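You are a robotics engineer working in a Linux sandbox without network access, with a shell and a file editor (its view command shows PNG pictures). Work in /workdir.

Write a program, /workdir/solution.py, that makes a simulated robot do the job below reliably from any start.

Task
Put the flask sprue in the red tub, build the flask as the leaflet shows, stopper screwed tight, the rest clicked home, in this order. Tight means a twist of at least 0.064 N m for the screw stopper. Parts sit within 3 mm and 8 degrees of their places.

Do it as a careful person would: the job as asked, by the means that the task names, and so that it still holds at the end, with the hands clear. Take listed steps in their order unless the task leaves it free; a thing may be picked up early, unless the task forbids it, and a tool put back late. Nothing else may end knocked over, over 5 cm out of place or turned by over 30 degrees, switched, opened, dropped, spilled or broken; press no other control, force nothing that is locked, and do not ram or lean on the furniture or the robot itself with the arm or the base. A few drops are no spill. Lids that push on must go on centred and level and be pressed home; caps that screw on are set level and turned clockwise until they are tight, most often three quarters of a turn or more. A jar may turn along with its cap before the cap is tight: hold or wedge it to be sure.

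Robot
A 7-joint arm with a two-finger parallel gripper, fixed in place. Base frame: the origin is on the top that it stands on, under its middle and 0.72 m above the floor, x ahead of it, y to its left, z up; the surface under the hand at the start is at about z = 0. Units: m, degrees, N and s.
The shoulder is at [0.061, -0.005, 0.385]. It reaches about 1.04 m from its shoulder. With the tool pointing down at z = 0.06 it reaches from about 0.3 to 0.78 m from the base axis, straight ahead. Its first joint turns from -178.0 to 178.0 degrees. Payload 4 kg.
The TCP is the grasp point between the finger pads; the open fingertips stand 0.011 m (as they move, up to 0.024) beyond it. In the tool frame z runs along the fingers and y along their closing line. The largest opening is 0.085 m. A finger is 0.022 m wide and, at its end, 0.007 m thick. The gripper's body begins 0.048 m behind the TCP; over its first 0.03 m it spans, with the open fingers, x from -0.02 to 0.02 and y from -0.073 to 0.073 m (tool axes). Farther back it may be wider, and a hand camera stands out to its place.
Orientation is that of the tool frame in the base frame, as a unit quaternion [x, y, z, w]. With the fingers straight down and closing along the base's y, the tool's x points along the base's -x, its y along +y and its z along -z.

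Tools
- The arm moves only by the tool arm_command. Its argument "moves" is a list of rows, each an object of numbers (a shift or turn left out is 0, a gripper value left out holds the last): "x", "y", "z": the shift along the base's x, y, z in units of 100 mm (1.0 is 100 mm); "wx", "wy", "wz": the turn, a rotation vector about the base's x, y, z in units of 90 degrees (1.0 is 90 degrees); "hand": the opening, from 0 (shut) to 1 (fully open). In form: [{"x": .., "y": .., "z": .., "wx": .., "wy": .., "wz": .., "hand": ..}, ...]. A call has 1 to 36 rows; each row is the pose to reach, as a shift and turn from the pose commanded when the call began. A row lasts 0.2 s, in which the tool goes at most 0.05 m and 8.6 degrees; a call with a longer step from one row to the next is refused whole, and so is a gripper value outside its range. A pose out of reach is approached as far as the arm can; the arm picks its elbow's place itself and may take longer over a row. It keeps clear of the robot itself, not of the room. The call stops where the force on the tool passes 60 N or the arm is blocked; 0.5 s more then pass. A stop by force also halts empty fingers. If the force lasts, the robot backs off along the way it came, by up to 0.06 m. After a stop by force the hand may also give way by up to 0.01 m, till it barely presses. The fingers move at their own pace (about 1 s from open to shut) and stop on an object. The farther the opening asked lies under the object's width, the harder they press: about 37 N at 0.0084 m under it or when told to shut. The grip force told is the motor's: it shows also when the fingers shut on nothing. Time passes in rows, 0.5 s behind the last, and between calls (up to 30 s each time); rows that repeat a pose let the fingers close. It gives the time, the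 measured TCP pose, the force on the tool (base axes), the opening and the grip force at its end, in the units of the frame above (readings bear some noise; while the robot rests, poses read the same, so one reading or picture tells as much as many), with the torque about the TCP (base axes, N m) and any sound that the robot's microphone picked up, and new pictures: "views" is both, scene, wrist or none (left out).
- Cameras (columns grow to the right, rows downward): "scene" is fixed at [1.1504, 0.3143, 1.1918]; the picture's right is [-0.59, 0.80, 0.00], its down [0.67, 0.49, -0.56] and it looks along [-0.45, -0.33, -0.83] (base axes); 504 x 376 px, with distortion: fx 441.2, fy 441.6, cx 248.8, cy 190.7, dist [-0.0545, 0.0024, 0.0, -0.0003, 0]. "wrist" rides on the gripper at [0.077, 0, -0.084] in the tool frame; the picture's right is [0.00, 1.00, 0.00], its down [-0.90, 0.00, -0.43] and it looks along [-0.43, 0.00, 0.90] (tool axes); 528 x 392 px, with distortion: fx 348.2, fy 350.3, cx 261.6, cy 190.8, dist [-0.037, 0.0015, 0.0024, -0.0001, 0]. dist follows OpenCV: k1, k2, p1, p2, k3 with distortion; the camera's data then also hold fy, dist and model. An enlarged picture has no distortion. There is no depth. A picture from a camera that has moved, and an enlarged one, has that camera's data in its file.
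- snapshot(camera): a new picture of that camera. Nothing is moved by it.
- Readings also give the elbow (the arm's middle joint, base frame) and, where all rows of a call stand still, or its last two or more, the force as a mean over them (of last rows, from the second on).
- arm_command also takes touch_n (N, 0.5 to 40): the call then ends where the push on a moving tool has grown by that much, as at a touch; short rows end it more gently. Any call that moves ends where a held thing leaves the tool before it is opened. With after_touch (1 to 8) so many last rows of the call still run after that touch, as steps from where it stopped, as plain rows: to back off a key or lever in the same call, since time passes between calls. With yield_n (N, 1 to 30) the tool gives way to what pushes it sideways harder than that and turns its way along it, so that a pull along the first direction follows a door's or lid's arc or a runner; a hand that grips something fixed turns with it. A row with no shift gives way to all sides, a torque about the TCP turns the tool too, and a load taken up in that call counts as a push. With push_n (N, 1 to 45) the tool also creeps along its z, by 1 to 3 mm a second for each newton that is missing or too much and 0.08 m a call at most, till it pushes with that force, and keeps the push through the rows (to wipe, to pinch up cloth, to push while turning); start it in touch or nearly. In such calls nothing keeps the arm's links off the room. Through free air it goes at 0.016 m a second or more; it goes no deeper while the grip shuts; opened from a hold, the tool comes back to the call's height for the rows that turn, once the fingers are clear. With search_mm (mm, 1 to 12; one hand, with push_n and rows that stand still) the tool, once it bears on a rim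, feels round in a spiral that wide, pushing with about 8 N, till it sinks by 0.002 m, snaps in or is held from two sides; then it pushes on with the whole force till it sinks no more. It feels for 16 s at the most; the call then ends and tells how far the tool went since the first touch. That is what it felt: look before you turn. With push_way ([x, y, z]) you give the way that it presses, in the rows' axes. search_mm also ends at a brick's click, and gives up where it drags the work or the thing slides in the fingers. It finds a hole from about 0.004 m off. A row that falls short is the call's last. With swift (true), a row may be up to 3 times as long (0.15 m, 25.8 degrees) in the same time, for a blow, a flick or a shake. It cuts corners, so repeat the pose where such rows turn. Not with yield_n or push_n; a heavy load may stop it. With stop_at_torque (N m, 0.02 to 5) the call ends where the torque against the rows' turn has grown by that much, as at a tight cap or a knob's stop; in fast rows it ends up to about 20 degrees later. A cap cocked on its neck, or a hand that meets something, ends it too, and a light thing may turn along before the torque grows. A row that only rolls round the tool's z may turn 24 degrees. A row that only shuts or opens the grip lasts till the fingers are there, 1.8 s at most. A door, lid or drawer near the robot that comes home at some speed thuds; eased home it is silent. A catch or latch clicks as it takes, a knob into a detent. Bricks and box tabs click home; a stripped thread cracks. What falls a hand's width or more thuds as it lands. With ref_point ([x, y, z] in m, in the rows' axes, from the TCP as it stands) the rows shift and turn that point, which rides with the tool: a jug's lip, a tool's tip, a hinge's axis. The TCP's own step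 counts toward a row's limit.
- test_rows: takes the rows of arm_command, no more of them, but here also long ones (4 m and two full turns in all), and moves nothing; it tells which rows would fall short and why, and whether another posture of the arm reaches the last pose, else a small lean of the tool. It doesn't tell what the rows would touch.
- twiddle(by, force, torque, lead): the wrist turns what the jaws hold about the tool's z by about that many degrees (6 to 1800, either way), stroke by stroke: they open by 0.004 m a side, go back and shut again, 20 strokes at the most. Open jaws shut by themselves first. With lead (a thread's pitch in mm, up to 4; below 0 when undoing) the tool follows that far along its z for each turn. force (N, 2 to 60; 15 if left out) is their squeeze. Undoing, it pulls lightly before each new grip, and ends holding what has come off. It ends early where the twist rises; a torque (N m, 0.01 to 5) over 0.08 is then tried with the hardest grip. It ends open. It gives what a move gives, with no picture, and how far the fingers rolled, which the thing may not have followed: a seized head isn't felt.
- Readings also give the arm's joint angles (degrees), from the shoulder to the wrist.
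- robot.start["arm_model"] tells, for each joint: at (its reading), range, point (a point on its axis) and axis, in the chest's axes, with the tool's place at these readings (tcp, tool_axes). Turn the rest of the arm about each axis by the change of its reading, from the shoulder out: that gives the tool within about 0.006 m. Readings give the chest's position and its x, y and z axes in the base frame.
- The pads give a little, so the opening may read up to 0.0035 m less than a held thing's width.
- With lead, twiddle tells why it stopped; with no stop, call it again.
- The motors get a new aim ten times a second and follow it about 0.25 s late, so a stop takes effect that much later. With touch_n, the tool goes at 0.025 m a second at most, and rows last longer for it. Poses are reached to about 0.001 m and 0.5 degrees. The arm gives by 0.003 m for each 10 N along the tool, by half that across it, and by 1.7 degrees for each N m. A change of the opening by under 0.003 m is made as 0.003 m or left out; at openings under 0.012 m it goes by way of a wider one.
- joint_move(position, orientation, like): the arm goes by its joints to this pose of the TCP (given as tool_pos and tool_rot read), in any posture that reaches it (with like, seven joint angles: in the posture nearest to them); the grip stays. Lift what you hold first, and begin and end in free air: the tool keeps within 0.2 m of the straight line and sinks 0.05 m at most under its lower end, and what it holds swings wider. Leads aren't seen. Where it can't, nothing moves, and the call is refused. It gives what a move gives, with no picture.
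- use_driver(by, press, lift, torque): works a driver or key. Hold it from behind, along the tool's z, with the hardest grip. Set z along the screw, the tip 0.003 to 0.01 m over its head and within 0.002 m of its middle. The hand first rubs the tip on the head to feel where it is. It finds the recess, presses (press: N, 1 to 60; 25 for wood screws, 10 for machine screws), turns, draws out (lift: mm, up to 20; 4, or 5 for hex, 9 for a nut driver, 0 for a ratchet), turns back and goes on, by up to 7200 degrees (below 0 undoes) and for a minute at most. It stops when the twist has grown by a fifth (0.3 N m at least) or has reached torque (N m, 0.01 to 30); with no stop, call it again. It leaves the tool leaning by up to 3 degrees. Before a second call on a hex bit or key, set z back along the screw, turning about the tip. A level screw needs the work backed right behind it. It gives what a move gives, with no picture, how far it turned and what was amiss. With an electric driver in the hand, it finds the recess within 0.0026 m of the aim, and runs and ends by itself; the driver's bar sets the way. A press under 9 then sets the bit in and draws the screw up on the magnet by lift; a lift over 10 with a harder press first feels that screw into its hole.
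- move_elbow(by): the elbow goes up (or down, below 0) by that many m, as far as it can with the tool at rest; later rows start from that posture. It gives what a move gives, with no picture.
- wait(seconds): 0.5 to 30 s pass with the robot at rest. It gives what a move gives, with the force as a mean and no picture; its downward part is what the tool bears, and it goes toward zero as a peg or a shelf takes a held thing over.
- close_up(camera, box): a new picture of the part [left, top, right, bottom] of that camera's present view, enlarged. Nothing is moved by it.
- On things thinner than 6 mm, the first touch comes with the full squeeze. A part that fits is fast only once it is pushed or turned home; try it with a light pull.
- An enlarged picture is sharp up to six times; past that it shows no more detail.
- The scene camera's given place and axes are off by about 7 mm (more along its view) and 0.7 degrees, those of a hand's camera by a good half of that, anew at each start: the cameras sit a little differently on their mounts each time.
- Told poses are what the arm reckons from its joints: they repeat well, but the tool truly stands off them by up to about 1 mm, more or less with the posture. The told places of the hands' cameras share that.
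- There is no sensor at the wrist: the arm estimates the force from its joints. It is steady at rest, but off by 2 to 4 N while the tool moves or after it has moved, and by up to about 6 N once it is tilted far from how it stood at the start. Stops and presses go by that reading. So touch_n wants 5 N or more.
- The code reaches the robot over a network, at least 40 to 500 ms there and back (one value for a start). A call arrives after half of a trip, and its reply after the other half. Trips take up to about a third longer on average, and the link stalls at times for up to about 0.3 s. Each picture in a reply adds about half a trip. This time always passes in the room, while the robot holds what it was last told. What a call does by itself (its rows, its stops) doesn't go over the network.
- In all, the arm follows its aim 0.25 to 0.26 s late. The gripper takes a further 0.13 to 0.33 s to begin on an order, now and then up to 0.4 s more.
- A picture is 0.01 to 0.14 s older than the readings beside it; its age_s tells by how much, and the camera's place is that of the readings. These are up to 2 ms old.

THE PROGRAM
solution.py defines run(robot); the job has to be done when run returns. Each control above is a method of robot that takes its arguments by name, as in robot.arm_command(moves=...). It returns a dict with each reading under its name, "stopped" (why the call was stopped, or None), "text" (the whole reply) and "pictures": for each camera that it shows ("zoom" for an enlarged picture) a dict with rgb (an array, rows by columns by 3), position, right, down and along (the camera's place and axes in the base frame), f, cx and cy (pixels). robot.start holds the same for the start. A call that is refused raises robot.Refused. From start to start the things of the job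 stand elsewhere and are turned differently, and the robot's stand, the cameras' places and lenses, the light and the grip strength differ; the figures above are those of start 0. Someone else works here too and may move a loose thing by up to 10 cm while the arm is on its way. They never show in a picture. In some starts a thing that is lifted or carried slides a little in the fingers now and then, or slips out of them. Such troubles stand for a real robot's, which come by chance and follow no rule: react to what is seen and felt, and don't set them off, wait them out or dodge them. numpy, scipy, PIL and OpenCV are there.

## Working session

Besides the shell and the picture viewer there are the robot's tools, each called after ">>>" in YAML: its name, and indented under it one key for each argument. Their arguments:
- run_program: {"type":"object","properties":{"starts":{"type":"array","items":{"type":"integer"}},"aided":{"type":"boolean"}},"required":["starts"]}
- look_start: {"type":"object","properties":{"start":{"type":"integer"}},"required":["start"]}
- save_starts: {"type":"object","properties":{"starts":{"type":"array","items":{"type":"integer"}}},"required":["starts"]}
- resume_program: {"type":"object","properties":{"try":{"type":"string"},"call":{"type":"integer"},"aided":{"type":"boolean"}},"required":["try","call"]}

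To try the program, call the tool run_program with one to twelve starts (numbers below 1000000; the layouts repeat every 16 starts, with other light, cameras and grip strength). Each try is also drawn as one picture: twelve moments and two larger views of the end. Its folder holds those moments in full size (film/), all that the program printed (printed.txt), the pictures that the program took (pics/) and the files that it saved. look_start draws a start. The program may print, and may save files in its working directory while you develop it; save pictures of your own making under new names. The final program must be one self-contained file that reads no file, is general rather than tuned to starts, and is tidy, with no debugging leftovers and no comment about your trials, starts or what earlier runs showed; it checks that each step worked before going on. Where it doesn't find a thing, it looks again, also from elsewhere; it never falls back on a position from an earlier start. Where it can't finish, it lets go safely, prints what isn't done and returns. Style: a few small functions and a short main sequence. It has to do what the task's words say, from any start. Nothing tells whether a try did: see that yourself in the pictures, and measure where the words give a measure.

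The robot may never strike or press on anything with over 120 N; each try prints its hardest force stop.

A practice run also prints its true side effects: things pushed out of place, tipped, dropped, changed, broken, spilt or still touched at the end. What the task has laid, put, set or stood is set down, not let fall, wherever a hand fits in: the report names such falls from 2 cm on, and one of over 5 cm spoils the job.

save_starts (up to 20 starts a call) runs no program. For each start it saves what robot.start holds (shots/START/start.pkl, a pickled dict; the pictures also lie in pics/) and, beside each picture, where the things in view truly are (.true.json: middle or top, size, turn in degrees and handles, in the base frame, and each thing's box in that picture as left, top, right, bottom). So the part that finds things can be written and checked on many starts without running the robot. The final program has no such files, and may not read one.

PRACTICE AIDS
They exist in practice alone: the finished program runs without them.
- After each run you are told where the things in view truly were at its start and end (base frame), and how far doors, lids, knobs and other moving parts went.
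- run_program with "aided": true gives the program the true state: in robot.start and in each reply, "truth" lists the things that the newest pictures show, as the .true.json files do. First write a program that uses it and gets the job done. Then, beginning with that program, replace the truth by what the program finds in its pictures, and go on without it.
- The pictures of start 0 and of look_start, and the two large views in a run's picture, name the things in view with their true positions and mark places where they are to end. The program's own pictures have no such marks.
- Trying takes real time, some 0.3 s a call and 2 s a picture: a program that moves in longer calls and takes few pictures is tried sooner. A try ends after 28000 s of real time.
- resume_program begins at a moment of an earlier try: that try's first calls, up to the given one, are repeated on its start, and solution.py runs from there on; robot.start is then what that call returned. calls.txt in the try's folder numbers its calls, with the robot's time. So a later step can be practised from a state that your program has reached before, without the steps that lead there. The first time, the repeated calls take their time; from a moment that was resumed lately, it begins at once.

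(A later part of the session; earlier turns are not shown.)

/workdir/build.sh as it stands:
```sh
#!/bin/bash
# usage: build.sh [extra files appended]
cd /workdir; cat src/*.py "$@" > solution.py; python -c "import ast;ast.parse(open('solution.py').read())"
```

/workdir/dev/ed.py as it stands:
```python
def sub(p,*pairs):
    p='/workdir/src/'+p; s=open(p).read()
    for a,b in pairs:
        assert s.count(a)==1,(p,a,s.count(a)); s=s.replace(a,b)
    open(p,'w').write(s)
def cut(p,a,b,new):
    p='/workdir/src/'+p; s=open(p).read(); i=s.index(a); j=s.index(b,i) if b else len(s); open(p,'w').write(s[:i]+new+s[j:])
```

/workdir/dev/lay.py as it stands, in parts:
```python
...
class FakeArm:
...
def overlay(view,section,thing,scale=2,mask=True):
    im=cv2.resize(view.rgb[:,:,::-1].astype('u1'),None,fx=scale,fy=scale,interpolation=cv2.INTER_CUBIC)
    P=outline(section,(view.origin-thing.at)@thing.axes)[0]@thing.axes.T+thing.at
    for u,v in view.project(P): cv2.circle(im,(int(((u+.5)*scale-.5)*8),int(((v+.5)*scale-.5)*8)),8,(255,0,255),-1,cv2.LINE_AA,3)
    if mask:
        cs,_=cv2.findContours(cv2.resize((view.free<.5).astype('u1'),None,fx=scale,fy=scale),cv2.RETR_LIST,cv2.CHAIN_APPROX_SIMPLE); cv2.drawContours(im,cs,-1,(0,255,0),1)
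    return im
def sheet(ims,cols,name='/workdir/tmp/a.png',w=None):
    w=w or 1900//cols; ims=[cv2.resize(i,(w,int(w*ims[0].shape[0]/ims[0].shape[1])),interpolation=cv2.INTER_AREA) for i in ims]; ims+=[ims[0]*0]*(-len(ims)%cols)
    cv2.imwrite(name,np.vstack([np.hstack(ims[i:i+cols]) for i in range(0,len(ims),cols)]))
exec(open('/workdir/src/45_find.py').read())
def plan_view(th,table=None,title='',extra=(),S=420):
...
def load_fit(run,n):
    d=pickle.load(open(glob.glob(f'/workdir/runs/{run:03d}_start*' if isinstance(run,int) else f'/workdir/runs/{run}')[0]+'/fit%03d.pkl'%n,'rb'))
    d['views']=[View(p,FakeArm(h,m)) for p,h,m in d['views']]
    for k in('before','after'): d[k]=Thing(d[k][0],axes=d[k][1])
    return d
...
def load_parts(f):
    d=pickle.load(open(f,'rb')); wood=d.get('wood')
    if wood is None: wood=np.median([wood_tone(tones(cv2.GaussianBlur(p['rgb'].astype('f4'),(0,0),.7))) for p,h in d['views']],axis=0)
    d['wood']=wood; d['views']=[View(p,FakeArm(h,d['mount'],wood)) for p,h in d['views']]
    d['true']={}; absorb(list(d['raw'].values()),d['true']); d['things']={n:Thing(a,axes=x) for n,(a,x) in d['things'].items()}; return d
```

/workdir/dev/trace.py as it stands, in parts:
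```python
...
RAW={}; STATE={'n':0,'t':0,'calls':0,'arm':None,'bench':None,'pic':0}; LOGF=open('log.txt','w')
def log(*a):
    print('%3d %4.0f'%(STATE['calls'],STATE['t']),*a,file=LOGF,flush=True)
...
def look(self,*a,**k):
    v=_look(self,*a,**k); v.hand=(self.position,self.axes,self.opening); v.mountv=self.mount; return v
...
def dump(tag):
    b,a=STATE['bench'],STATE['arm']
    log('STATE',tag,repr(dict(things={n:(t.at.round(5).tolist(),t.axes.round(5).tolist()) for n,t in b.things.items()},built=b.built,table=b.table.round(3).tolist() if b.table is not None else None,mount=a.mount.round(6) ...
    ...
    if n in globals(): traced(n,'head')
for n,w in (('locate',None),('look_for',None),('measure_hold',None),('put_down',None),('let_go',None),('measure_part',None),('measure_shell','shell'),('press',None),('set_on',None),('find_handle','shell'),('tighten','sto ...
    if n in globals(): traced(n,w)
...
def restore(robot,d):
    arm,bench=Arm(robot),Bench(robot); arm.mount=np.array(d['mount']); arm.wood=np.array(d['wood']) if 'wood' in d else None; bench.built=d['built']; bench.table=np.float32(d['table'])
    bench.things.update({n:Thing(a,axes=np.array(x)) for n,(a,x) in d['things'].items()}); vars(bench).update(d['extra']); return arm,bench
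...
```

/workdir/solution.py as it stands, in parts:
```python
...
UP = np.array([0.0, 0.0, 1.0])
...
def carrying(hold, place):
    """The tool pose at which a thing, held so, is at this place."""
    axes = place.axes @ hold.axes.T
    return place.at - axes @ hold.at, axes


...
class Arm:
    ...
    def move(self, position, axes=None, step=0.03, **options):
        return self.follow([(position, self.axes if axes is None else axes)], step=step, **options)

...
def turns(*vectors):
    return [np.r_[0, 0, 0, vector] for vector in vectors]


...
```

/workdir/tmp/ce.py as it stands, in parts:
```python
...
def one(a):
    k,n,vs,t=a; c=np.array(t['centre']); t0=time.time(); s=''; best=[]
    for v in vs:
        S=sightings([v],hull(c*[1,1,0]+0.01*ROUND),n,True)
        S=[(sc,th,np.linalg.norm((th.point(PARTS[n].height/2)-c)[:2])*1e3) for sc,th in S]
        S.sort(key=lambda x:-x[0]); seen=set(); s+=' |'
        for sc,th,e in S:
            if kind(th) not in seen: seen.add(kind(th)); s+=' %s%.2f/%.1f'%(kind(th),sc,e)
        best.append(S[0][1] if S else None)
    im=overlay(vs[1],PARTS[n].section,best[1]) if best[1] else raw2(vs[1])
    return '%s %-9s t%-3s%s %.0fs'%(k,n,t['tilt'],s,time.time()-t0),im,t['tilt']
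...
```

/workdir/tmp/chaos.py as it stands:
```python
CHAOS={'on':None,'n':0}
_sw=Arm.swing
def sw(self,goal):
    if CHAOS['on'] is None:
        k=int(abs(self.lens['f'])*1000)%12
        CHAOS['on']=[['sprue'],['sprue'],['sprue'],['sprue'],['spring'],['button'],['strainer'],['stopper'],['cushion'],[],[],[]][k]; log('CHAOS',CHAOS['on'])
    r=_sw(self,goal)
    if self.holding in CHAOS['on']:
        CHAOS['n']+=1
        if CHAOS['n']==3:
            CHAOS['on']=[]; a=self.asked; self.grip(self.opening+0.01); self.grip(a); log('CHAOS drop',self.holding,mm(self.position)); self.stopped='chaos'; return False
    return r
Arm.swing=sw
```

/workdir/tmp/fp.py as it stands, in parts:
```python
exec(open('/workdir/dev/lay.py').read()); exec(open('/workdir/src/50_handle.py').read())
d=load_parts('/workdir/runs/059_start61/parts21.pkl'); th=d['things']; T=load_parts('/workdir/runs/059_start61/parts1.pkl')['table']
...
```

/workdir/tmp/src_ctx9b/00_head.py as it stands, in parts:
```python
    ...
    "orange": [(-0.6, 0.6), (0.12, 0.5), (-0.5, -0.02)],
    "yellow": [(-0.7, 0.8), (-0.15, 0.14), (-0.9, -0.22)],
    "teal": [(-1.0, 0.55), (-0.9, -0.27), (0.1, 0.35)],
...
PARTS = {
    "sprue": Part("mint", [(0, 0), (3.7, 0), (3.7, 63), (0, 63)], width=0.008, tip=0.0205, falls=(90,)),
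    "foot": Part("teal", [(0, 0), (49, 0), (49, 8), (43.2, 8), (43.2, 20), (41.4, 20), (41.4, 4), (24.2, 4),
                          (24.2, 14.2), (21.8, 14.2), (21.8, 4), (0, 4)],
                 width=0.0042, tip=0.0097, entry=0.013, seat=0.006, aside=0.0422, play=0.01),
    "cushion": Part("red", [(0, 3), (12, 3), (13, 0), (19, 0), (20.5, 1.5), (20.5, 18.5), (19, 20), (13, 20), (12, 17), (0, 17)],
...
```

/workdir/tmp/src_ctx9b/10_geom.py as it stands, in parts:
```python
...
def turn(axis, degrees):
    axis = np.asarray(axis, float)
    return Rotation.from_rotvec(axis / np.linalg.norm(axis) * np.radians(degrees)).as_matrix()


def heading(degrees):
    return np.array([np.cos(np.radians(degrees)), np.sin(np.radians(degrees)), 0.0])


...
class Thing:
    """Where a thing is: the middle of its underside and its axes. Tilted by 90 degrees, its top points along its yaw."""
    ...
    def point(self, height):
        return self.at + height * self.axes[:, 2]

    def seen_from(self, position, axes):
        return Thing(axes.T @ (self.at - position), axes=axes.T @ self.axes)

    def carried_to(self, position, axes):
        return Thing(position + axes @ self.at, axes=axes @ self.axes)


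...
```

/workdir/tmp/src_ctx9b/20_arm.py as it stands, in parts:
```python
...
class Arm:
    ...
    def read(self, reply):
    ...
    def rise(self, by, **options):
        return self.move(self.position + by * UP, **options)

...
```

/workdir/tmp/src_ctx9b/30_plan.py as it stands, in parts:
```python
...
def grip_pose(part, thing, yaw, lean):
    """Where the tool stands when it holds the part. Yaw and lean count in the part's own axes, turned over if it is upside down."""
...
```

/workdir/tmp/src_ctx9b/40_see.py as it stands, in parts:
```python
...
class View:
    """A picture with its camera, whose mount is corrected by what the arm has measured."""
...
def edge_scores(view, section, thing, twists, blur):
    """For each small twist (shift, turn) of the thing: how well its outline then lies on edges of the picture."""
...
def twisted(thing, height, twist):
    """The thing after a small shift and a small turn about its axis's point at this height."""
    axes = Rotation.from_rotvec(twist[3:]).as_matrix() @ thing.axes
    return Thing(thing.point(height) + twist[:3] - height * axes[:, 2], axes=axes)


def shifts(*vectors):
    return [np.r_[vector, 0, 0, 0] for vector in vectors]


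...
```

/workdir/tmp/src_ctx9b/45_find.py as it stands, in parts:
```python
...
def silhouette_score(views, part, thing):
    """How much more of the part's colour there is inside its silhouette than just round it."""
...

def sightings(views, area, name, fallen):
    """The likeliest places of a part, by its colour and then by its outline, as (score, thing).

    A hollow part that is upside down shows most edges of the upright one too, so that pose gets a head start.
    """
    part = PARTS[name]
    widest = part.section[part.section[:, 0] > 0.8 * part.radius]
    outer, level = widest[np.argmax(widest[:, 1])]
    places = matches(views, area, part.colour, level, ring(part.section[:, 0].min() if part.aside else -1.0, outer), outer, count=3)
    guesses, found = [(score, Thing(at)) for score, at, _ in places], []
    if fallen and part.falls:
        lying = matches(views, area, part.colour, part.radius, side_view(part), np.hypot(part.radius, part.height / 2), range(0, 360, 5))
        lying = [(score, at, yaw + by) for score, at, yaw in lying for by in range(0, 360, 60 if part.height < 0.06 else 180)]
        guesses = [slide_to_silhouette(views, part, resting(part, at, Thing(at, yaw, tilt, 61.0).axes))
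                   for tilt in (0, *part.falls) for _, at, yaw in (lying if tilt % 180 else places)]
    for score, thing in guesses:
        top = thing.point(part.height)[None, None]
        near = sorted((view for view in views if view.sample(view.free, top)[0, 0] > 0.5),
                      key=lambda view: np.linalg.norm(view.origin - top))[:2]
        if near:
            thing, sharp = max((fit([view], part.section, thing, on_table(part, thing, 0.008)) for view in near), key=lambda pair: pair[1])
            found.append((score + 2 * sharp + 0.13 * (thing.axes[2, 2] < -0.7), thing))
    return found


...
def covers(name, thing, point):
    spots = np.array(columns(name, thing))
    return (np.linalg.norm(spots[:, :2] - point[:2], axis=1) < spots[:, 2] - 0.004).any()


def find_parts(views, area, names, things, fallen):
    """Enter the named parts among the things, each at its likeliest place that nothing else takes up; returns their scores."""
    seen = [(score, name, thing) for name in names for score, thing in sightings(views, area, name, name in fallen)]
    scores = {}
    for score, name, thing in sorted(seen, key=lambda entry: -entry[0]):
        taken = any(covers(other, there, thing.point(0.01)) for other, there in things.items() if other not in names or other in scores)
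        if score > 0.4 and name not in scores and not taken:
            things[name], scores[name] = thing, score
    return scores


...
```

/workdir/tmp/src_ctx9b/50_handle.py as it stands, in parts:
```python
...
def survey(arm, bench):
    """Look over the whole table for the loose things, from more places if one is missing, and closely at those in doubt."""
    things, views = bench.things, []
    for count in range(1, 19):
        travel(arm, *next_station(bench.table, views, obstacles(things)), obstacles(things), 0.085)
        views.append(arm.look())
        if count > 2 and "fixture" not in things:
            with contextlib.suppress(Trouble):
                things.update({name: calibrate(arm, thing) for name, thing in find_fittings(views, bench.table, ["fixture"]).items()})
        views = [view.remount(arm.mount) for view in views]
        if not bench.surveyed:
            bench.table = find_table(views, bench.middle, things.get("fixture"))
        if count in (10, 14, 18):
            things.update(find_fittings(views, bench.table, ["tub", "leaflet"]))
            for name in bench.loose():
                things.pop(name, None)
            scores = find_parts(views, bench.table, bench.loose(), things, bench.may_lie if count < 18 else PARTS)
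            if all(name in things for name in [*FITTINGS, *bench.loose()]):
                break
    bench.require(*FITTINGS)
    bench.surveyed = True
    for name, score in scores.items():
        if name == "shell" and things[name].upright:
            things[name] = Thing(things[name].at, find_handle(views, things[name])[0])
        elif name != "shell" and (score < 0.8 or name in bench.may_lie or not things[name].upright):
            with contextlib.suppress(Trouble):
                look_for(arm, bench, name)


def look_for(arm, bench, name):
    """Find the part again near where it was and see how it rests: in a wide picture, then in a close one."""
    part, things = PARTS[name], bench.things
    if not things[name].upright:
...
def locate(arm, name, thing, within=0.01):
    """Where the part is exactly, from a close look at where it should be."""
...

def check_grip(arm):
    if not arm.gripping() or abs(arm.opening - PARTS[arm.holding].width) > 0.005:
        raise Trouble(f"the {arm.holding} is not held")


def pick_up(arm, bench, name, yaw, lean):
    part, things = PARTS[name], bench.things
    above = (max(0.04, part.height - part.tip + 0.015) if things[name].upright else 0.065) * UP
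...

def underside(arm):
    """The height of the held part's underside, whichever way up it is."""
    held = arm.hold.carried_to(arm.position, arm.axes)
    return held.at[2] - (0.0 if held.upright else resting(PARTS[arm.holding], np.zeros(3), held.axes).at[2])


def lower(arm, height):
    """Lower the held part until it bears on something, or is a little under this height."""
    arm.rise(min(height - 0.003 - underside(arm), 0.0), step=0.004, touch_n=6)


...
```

View /workdir/tmp/a.png

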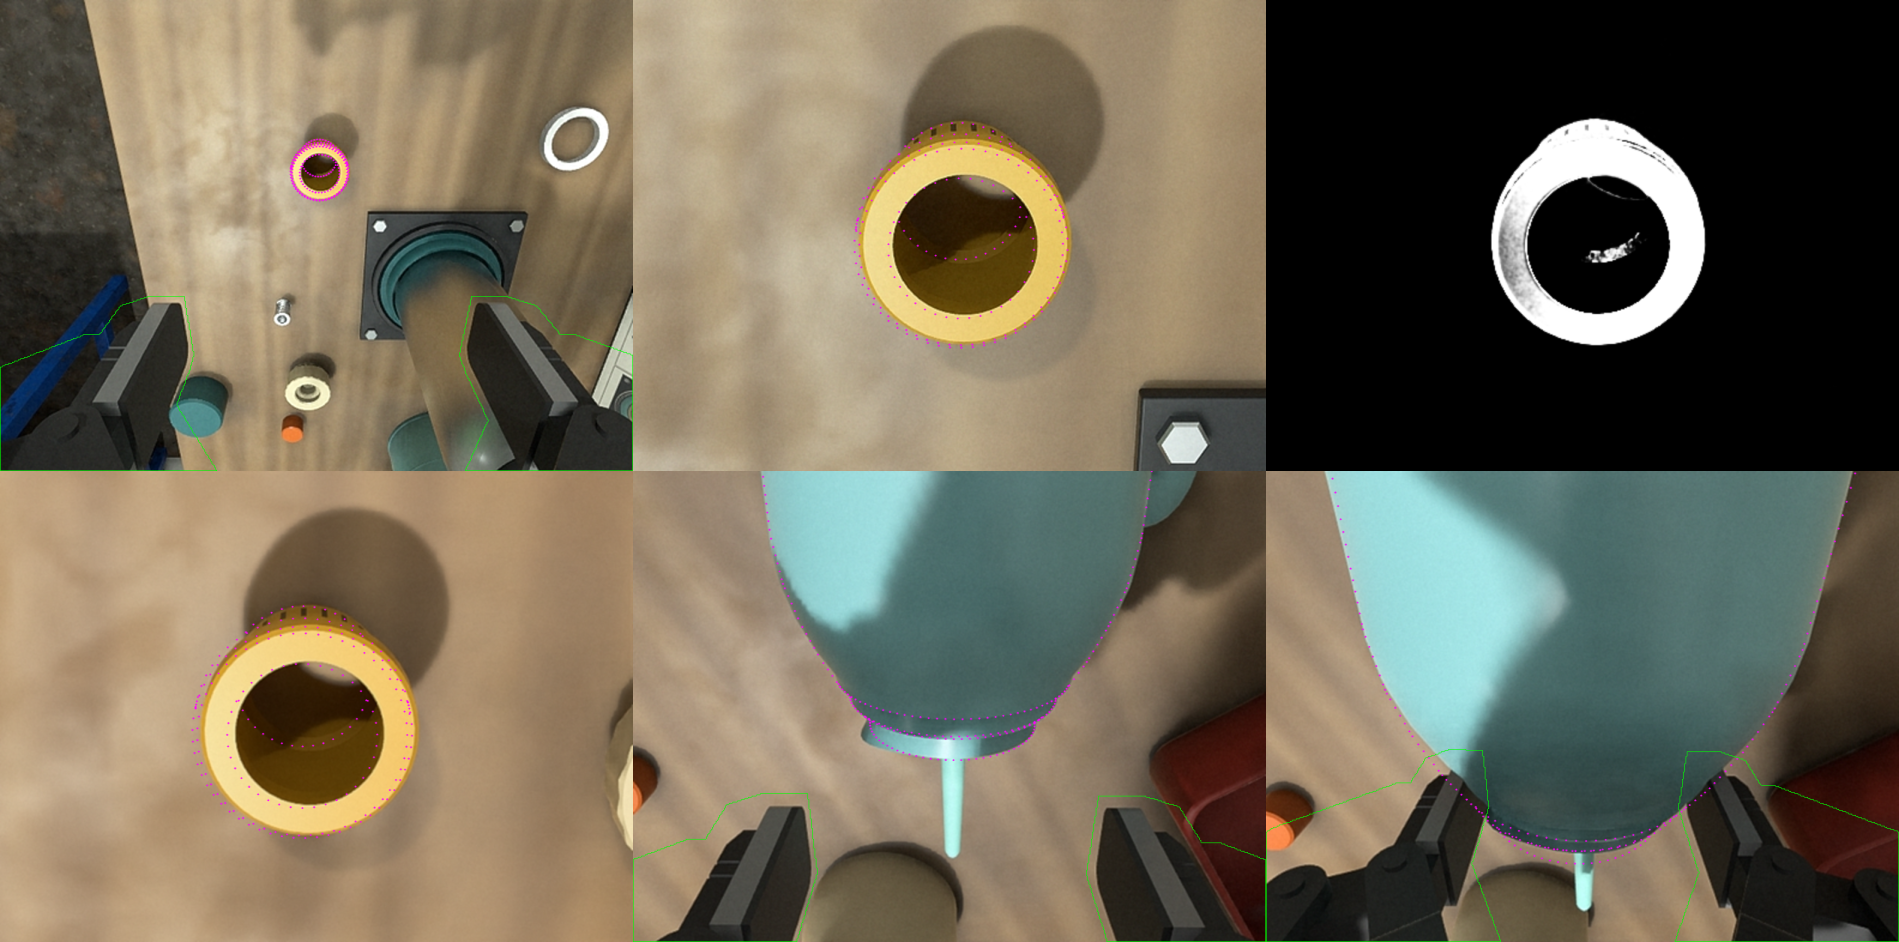

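```bash
cd /workdir && cat > dev/poseval.py <<'E'
exec(open('/workdir/dev/lay.py').read())
from multiprocessing import Pool
cv2.setNumThreads(1)
names=sys.argv[1].split(',')
def one(f):
    try: d=load_parts(f)
    except Exception: return []
    if len(d['views'])<9: return []
    vs=d['views']; tr=d['true']; out=[]
    for n in d['names']:
        if n not in tr or n=='shell' or (names!=['all'] and n not in names): continue
        S=sightings(vs,d['table'],n,False,[]); e=lambda t:np.linalg.norm((t.at-tr[n].at)[:2])
        s,err=max([(s,e(t)) for s,t in S if e(t)<0.04],default=(0,1))
        bad=max([s for s,t in S if e(t)>=0.04 and not any(covers(o,x,t.point(.01)) for o,x in {**tr,**d['things']}.items() if o not in(n,'sprue'))],default=0)
        out.append((n,s,err,bad,f.split('/')[3]))
    return out
if __name__=='__main__':
    fs=[f for g in sys.argv[2:] for f in sorted(glob.glob(f'/workdir/runs/{g}'))]
    R=[x for r in Pool(2).map(one,fs) for x in r]
    for n in PARTS:
        A=[x for x in R if x[0]==n]
        if A: print(n,len(A),'low',[('%.2f'%x[1],x[4][-6:]) for x in sorted(A,key=lambda x:x[1])[:3]],'med %.2f'%np.median([x[1] for x in A]),'err',[('%.0f'%(x[2]*1e3),x[4][-6:]) for x in sorted(A,key=lambda x:-x[2])[:3]],'false',[('%.2f'%x[3],x[4][-6:]) for x in sorted(A,key=lambda x:-x[3])[:2]])
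E
python - <<'E'
exec(open('dev/ed.py').read())
sub('45_find.py',("def sightings(views, area, name, fallen):","def sightings(views, area, name, fallen, expected):"),
("""    for score, thing in guesses:
        top""","""    for score, thing in guesses + [(silhouette_score(views, part, thing), thing) for thing in expected]:
        top"""),
("""    seen = [(score, name, thing) for name in names for score, thing in sightings(views, area, name, name in fallen)]
""","""    seen = [(score, name, thing) for name in names
            for score, thing in sightings(views, area, name, name in fallen, [things[name]] if name in things else [])]
"""))
sub('50_handle.py',("""    with contextlib.suppress(Trouble):
        things[name] = locate(arm, name, things[name], within=0.004)
""","""    if things[name].upright:
        things[name] = locate(arm, name, things[name], within=0.004)
"""),
("""            with contextlib.suppress(Trouble):
                look_for(arm, bench, name)
""","""            try:
                look_for(arm, bench, name)
            except Trouble:
                if score < 0.7:
                    del things[name]
"""))
E
sed -i 's/sightings(\[v\],hull(c\*\[1,1,0\]+0.01\*ROUND),n,True)/sightings([v],hull(c*[1,1,0]+0.01*ROUND),n,True,[])/' tmp/ce.py
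python dev/poseval.py strainer '06*/parts1.pkl' '053*/parts1.pkl' '049*/parts1.pkl'; sed -i 's/"yellow": \[(-0.7, 0.8), (-0.15, 0.14), (-0.9, -0.22)\]/"yellow": [(-2.2, 0.8), (-0.15, 0.14), (-1.6, -0.22)]/' src/00_head.py;  python dev/poseval.py strainer '06*/parts1.pkl' '053*/parts1.pkl' '049*/parts1.pkl'
for s in 68 70 73; do W=175 dev/log.sh $s | grep -B6 -A1 TROUBLE | grep -v -E 'chaos|CHAOS' | tail -n +9 | head -18; echo; done
```

```text
strainer 28 low [('0.00', 'tart79'), ('0.44', 'tart53'), ('0.45', 'rt1013')] med 0.81 err [('1000', 'tart79'), ('26', 'rt1013'), ('12', 'tart69')] false [('0.16', 'tart75'), ('0.00', 'tart67')]
strainer 28 low [('0.00', 'tart79'), ('0.52', 'tart53'), ('0.52', 'rt1013')] med 0.88 err [('1000', 'tart79'), ('12', 'tart69'), ('11', 'tart53')] false [('0.27', 'tart53'), ('0.23', 'tart45')]
368  714    found#16 1 views; collar(704.9 -23.9 0.0)y0s1.82
368  714    look_for collar -> None | (704.9 -23.9 0.0)y0  TRUE(704.0 -24.0 0.0) y-145.0 t0
368  714    put_down (705.0 -25.0 0.0)y-30 -> None | (704.9 -23.9 0.0)y0  TRUE(704.0 -24.0 0.0) y-145.0 t0
368  714 pick_up collar 0 0
372  719       fit#23 collar moved (-12.5 12.8 0.0) sharp 0.04
372  719 !! TROUBLE in locate : the collar is not where it was w19.9 sq0
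372  719 recover

348  574    put_down (705.0 -25.0 0.0)y-45 -> None | (704.4 -22.7 0.0)y0  TRUE(705.0 -22.0 0.0) y159.0 t0
348  574 pick_up collar 0 0
352  578       fit#25 collar moved (-0.1 0.3 0.0) sharp 0.46
352  578    locate collar (704.4 -22.7 0.0)y0 -> (704.3 -22.4 0.0)y0 |   TRUE(706.0 -20.0 0.0) y159.0 t0
356  582       fit#26 collar moved (3.5 4.9 0.0) sharp 0.04
356  582 !! TROUBLE in locate : the collar is not where it was w20.7 sq0
359  586 !! TROUBLE in pick_up : the collar is not held w5.4 sq0
359  586 recover
--
600  988       fit#50 stopper moved (0.7 -2.0 0.0) sharp 0.34
600  988    locate stopper (303.2 -40.7 0.0)y0 -> (303.9 -42.7 0.0)y0 |   TRUE(304.0 -42.0 0.5) y43.0 t0
604  992       fit#51 stopper moved (-0.0 -0.1 0.0) sharp 0.31
604  992    locate stopper (303.9 -42.7 0.0)y0 -> (303.8 -42.8 0.0)y0 |   TRUE(304.0 -42.0 0.5) y43.0 t0
609 1000    ~SLIDE stopper joint_move by(tool) (5.1 -1.2 32.2) by(base) (-1.2 1.1 -32.6) tilt 0 0 z13 w37.1 sq0
609 1000       joi  (424.1 -79.2 63.6) F [0.4, 1.0, 0.3] w37.1 stopped: the held thing left the tool; the commanded pose is now the measured one
609 1000 !! TROUBLE in put_down : the arm was stopped on its way: the held thing left the tool; the commanded pose is now the measured one w37.1 sq0
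609 1000 recover

356  722    look_for strainer -> None | (411.1 -437.9 0.0)y0  TRUE(411.0 -439.0 0.5) y94.0 t0
356  722 add_part cushion
356  722 stage cushion
356  722 pick_up cushion 255 10
361  731       fit#13 cushion moved (10.2 -7.4 0.0) sharp 0.05
361  731 !! TROUBLE in locate : the cushion is not where it was w55.3 sq0
361  731 recover
```

```bash
cd /workdir && sed -n 100,112p runs/062_start79/calls.txt; grep -E 'calibrated|STATE' runs/062_start79/log.txt | cut -c1-150 | head -3; python - <<'E'
import re
L=open('/workdir/runs/062_start79/log.txt').read()
st=re.search(r'STATE .*?(\{.*)',L).group(1)
open('/workdir/tmp/droop.py','w').write('SAVED='+st+'''
def RESUME(robot):
    arm,bench=restore(robot,SAVED); out=[]
    p0,a0=arm.position,arm.axes
    for k in range(2):
        v=arm.look(); out.append((v.picture,v.hand,dict(RAW['shell']))); arm.rise(0.1)
    pickle.dump(dict(mount=arm.mount,wood=arm.wood,shots=out),open('droop.pkl','wb'))
''')
E
./build.sh dev/trace.py tmp/droop.py
```

```text
100 187.7 s arm_command
101 190.7 s arm_command
102 190.9 s close_up
103 192.1 s arm_command
104 194.4 s arm_command
105 195.8 s arm_command
106 197.7 s arm_command
107 200.1 s joint_move
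108 202.6 s joint_move
109 203.6 s arm_command
110 206.1 s arm_command
111 207.3 s arm_command
112 208.8 s arm_command
 67  106    calibrated (598.5 -145.9 0.0)y3 -> (598.4 -140.6 0.0)y0 0.1 (-1.6 -1.2 -5.9 -8.8 -4.5 -6.4)
 94  180 STATE  {'things': {'fixture': ([0.59844, -0.14059, 0.0], [[1.0, -0.00243, 0.0], [0.00243, 1.0, 0.0], [0.0, 0.0, 1.0]]), 'tub': ([0.20305, -0.
173  304 STATE  {'things': {'fixture': ([0.59844, -0.14059, 0.0], [[1.0, -0.00243, 0.0], [0.00243, 1.0, 0.0], [0.0, 0.0, 1.0]]), 'tub': ([0.20305, -0.
```

>>> resume_program:
  try: "062_start79"
  call: 109
  aided: true

```text
start 79: the program ran to its end; ended at 208 s after 6 calls; force stops 0; side effects: fl shell is still touched; picture: runs/063_start79/film.png
truly, at the start (base frame, m): flask foot middle [0.769, -0.037, 0.01], turned -8.0 degrees; liner cushion middle [0.455, -0.011, 0.01], turned 106.0 degrees; steel liner middle [0.739, -0.179, 0.085], turned -113.0 degrees; rubber collar middle [0.896, -0.012, 0.005], turned 172.0 degrees; tea strainer middle [0.894, 0.06, 0.019], turned 157.0 degrees; stopper spring middle [0.611, 0.052, 0.01], turned -97.0 degrees; inner cup middle [0.438, 0.072, 0.015], turned 29.0 degrees; small flask shell middle [0.404, -0.185, 0.04], turned -119.0 degrees; neck gasket middle [0.575, -0.25, 0.004], turned -72.0 degrees; screw stopper middle [0.609, -0.013, 0.013], turned -62.0 degrees; pouring button middle [0.348, 0.019, 0.008], turned -138.0 degrees; flask cup middle [0.233, -0.037, 0.026], turned 177.0 degrees
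truly, at the end (base frame, m): flask sprue middle [0.399, -0.163, 0.446], turned 104.0 degrees; flask foot middle [0.769, -0.037, 0.01], turned -8.0 degrees; liner cushion middle [0.455, -0.011, 0.01], turned 106.0 degrees; steel liner middle [0.739, -0.179, 0.085], turned -113.0 degrees; rubber collar middle [0.896, -0.012, 0.005], turned 172.0 degrees; tea strainer middle [0.894, 0.06, 0.019], turned 157.0 degrees; stopper spring middle [0.611, 0.052, 0.01], turned -97.0 degrees; inner cup middle [0.438, 0.072, 0.015], turned 29.0 degrees; small flask shell middle [0.426, -0.126, 0.335], turned 104.0 degrees; neck gasket middle [0.575, -0.25, 0.004], turned -72.0 degrees; screw stopper middle [0.609, -0.013, 0.013], turned -62.0 degrees; pouring button middle [0.348, 0.019, 0.008], turned -138.0 degrees; flask cup middle [0.233, -0.037, 0.026], turned 177.0 degrees
```

```bash
cd /workdir && cat > tmp/dr.py <<'E'
exec(open('/workdir/dev/lay.py').read())
part=PARTS['shell']
def scan(view,hold,pos,axes):
    pivot=hold.point(part.tip+0.004); tw=np.array(shifts(*(a*axes[:,0]+b*axes[:,2] for a in np.linspace(-.004,.004,5) for b in np.linspace(-.004,.004,5))))
    out=[]
    for a in range(-30,31,3):
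        R=turn([0,1,0],a); h=Thing(pivot+R@(hold.at-pivot),axes=R@hold.axes); s=edge_scores(view,part.section,h.carried_to(pos,axes),tw,2.0); out.append((s.max(),a,twisted(h.carried_to(pos,axes),0,tw[s.argmax()])))
    return out
ims=[]
d=pickle.load(open('/workdir/runs/063_start79/droop.pkl','rb'))
nominal=lambda lean:Thing([0,0,0],0,90,61).seen_from(*grip_pose(part,Thing([0,0,0],0,90,61),119,lean))
for p,h,t in d['shots']:
    v=View(p,FakeArm(h,d['mount'],d['wood'])); o=scan(v,nominal(-90),h[0],h[1]); print(t['tilt'],t['centre'],' '.join('%d:%.2f'%(a,s) for s,a,_ in o)); b=max(o,key=lambda x:x[0]); print(b[2].point(.0975)+0.0175*heading(t['yaw'])); ims+=[overlay(v,part.section,b[2])]
for r in ('062_start79','062_start71','062_start72','062_start68'):
    f=load_fit(r,2); v=f['views'][0]; h=pickle.load(open(f'/workdir/runs/{r}/fit002.pkl','rb'))['views'][0][1]
    o=scan(v,f['before'].seen_from(h[0],h[1]),h[0],h[1]); print(r,f['name'],' '.join('%d:%.2f'%(a,s) for s,a,_ in o))
sheet(ims,2)
E
python tmp/dr.py
```

```text
19 [0.427, -0.126, 0.135] -30:0.39 -27:0.45 -24:0.48 -21:0.50 -18:0.50 -15:0.50 -12:0.46 -9:0.42 -6:0.42 -3:0.34 0:0.34 3:0.28 6:0.28 9:0.23 12:0.22 15:0.00 18:0.00 21:0.00 24:0.00 27:0.00 30:0.00
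[ 0.42636876 -0.11784581  0.13920094]
18 [0.426, -0.126, 0.236] -30:0.36 -27:0.42 -24:0.46 -21:0.50 -18:0.49 -15:0.46 -12:0.44 -9:0.42 -6:0.42 -3:0.34 0:0.31 3:0.28 6:0.25 9:0.22 12:0.18 15:0.00 18:0.00 21:0.00 24:0.00 27:0.00 30:0.00
[ 0.42728276 -0.11621002  0.23954344]
062_start79 shell -30:0.23 -27:0.24 -24:0.25 -21:0.31 -18:0.34 -15:0.35 -12:0.40 -9:0.46 -6:0.55 -3:0.64 0:0.65 3:0.65 6:0.58 9:0.47 12:0.49 15:0.38 18:0.00 21:0.00 24:0.00 27:0.00 30:0.00
062_start71 shell -30:0.25 -27:0.25 -24:0.23 -21:0.27 -18:0.33 -15:0.38 -12:0.40 -9:0.44 -6:0.51 -3:0.57 0:0.59 3:0.57 6:0.48 9:0.37 12:0.37 15:0.40 18:0.44 21:0.47 24:0.38 27:0.00 30:0.00
062_start72 shell -30:0.55 -27:0.57 -24:0.58 -21:0.59 -18:0.60 -15:0.61 -12:0.61 -9:0.61 -6:0.62 -3:0.64 0:0.65 3:0.64 6:0.63 9:0.63 12:0.60 15:0.58 18:0.57 21:0.57 24:0.56 27:0.54 30:0.54
062_start68 shell -30:0.56 -27:0.56 -24:0.57 -21:0.57 -18:0.57 -15:0.58 -12:0.59 -9:0.60 -6:0.62 -3:0.64 0:0.64 3:0.64 6:0.63 9:0.62 12:0.60 15:0.62 18:0.59 21:0.58 24:0.56 27:0.57 30:0.56
```

View /workdir/tmp/a.png

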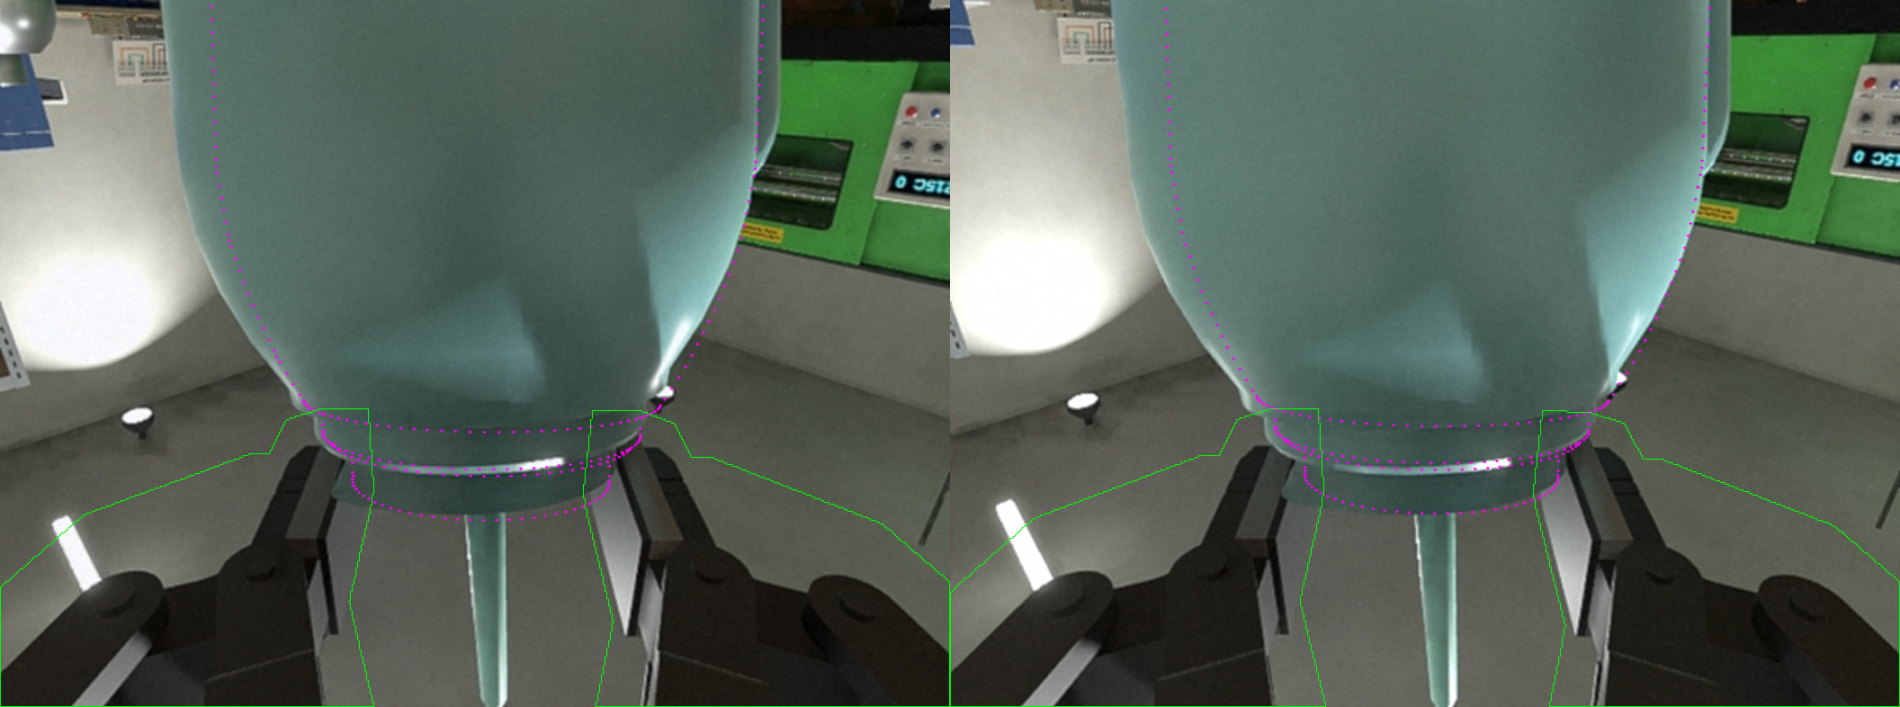

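```bash
cd /workdir && python - <<'E'
exec(open('dev/ed.py').read())
sub('50_handle.py',("def underside(arm):",'''def measure_droop(arm):
    """See whether a long part that is held across its end has swung round in the fingers."""
    part, view = PARTS[arm.holding], arm.look()
    slides = np.array(shifts(*(arm.axes @ [x, 0, z] for x, z in itertools.product(np.linspace(-0.004, 0.004, 5), repeat=2))))

    def swung(by):
        hold = twisted(arm.hold, part.tip + 0.004, *turns([0, np.radians(by), 0]))
        return edge_scores(view, part.section, hold.carried_to(arm.position, arm.axes), slides, 2.0).max() + 0.05 * (by == 0), hold

    arm.hold = max(map(swung, range(-30, 31, 6)), key=lambda pair: pair[0])[1]


def underside(arm):'''),
("""    check_grip(arm)
    lower(arm, -0.012)
    if underside""","""    check_grip(arm)
    if PARTS[name].height > 0.1 and abs(arm.hold.axes[2, 2]) < 0.3:
        measure_droop(arm)
        position, axes = carrying(arm.hold, place)
        arm.move(position + 0.025 * UP, axes, step=0.01)
    lower(arm, -0.012)
    if underside"""))
s=open('dev/trace.py').read().replace("('measure_hold',None),","('measure_hold',None),('measure_droop',None),"); open('dev/trace.py','w').write(s)
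s=open('tmp/chaos.py').read().replace("k=int(abs(self.lens['f'])*1000)%12","k=int(self.lens['rgb'].astype(int).sum())%12").replace("['cushion'],[],[],[]]","['inner cup'],['gasket'],['liner'],['sprue']]").replace("CHAOS['n']==3","CHAOS['n']==2"); open('tmp/chaos.py','w').write(s)
E
./build.sh dev/trace.py tmp/chaos.py; python -c "import ast;ast.parse(open('solution.py').read())"
```

```text
(no output)
```

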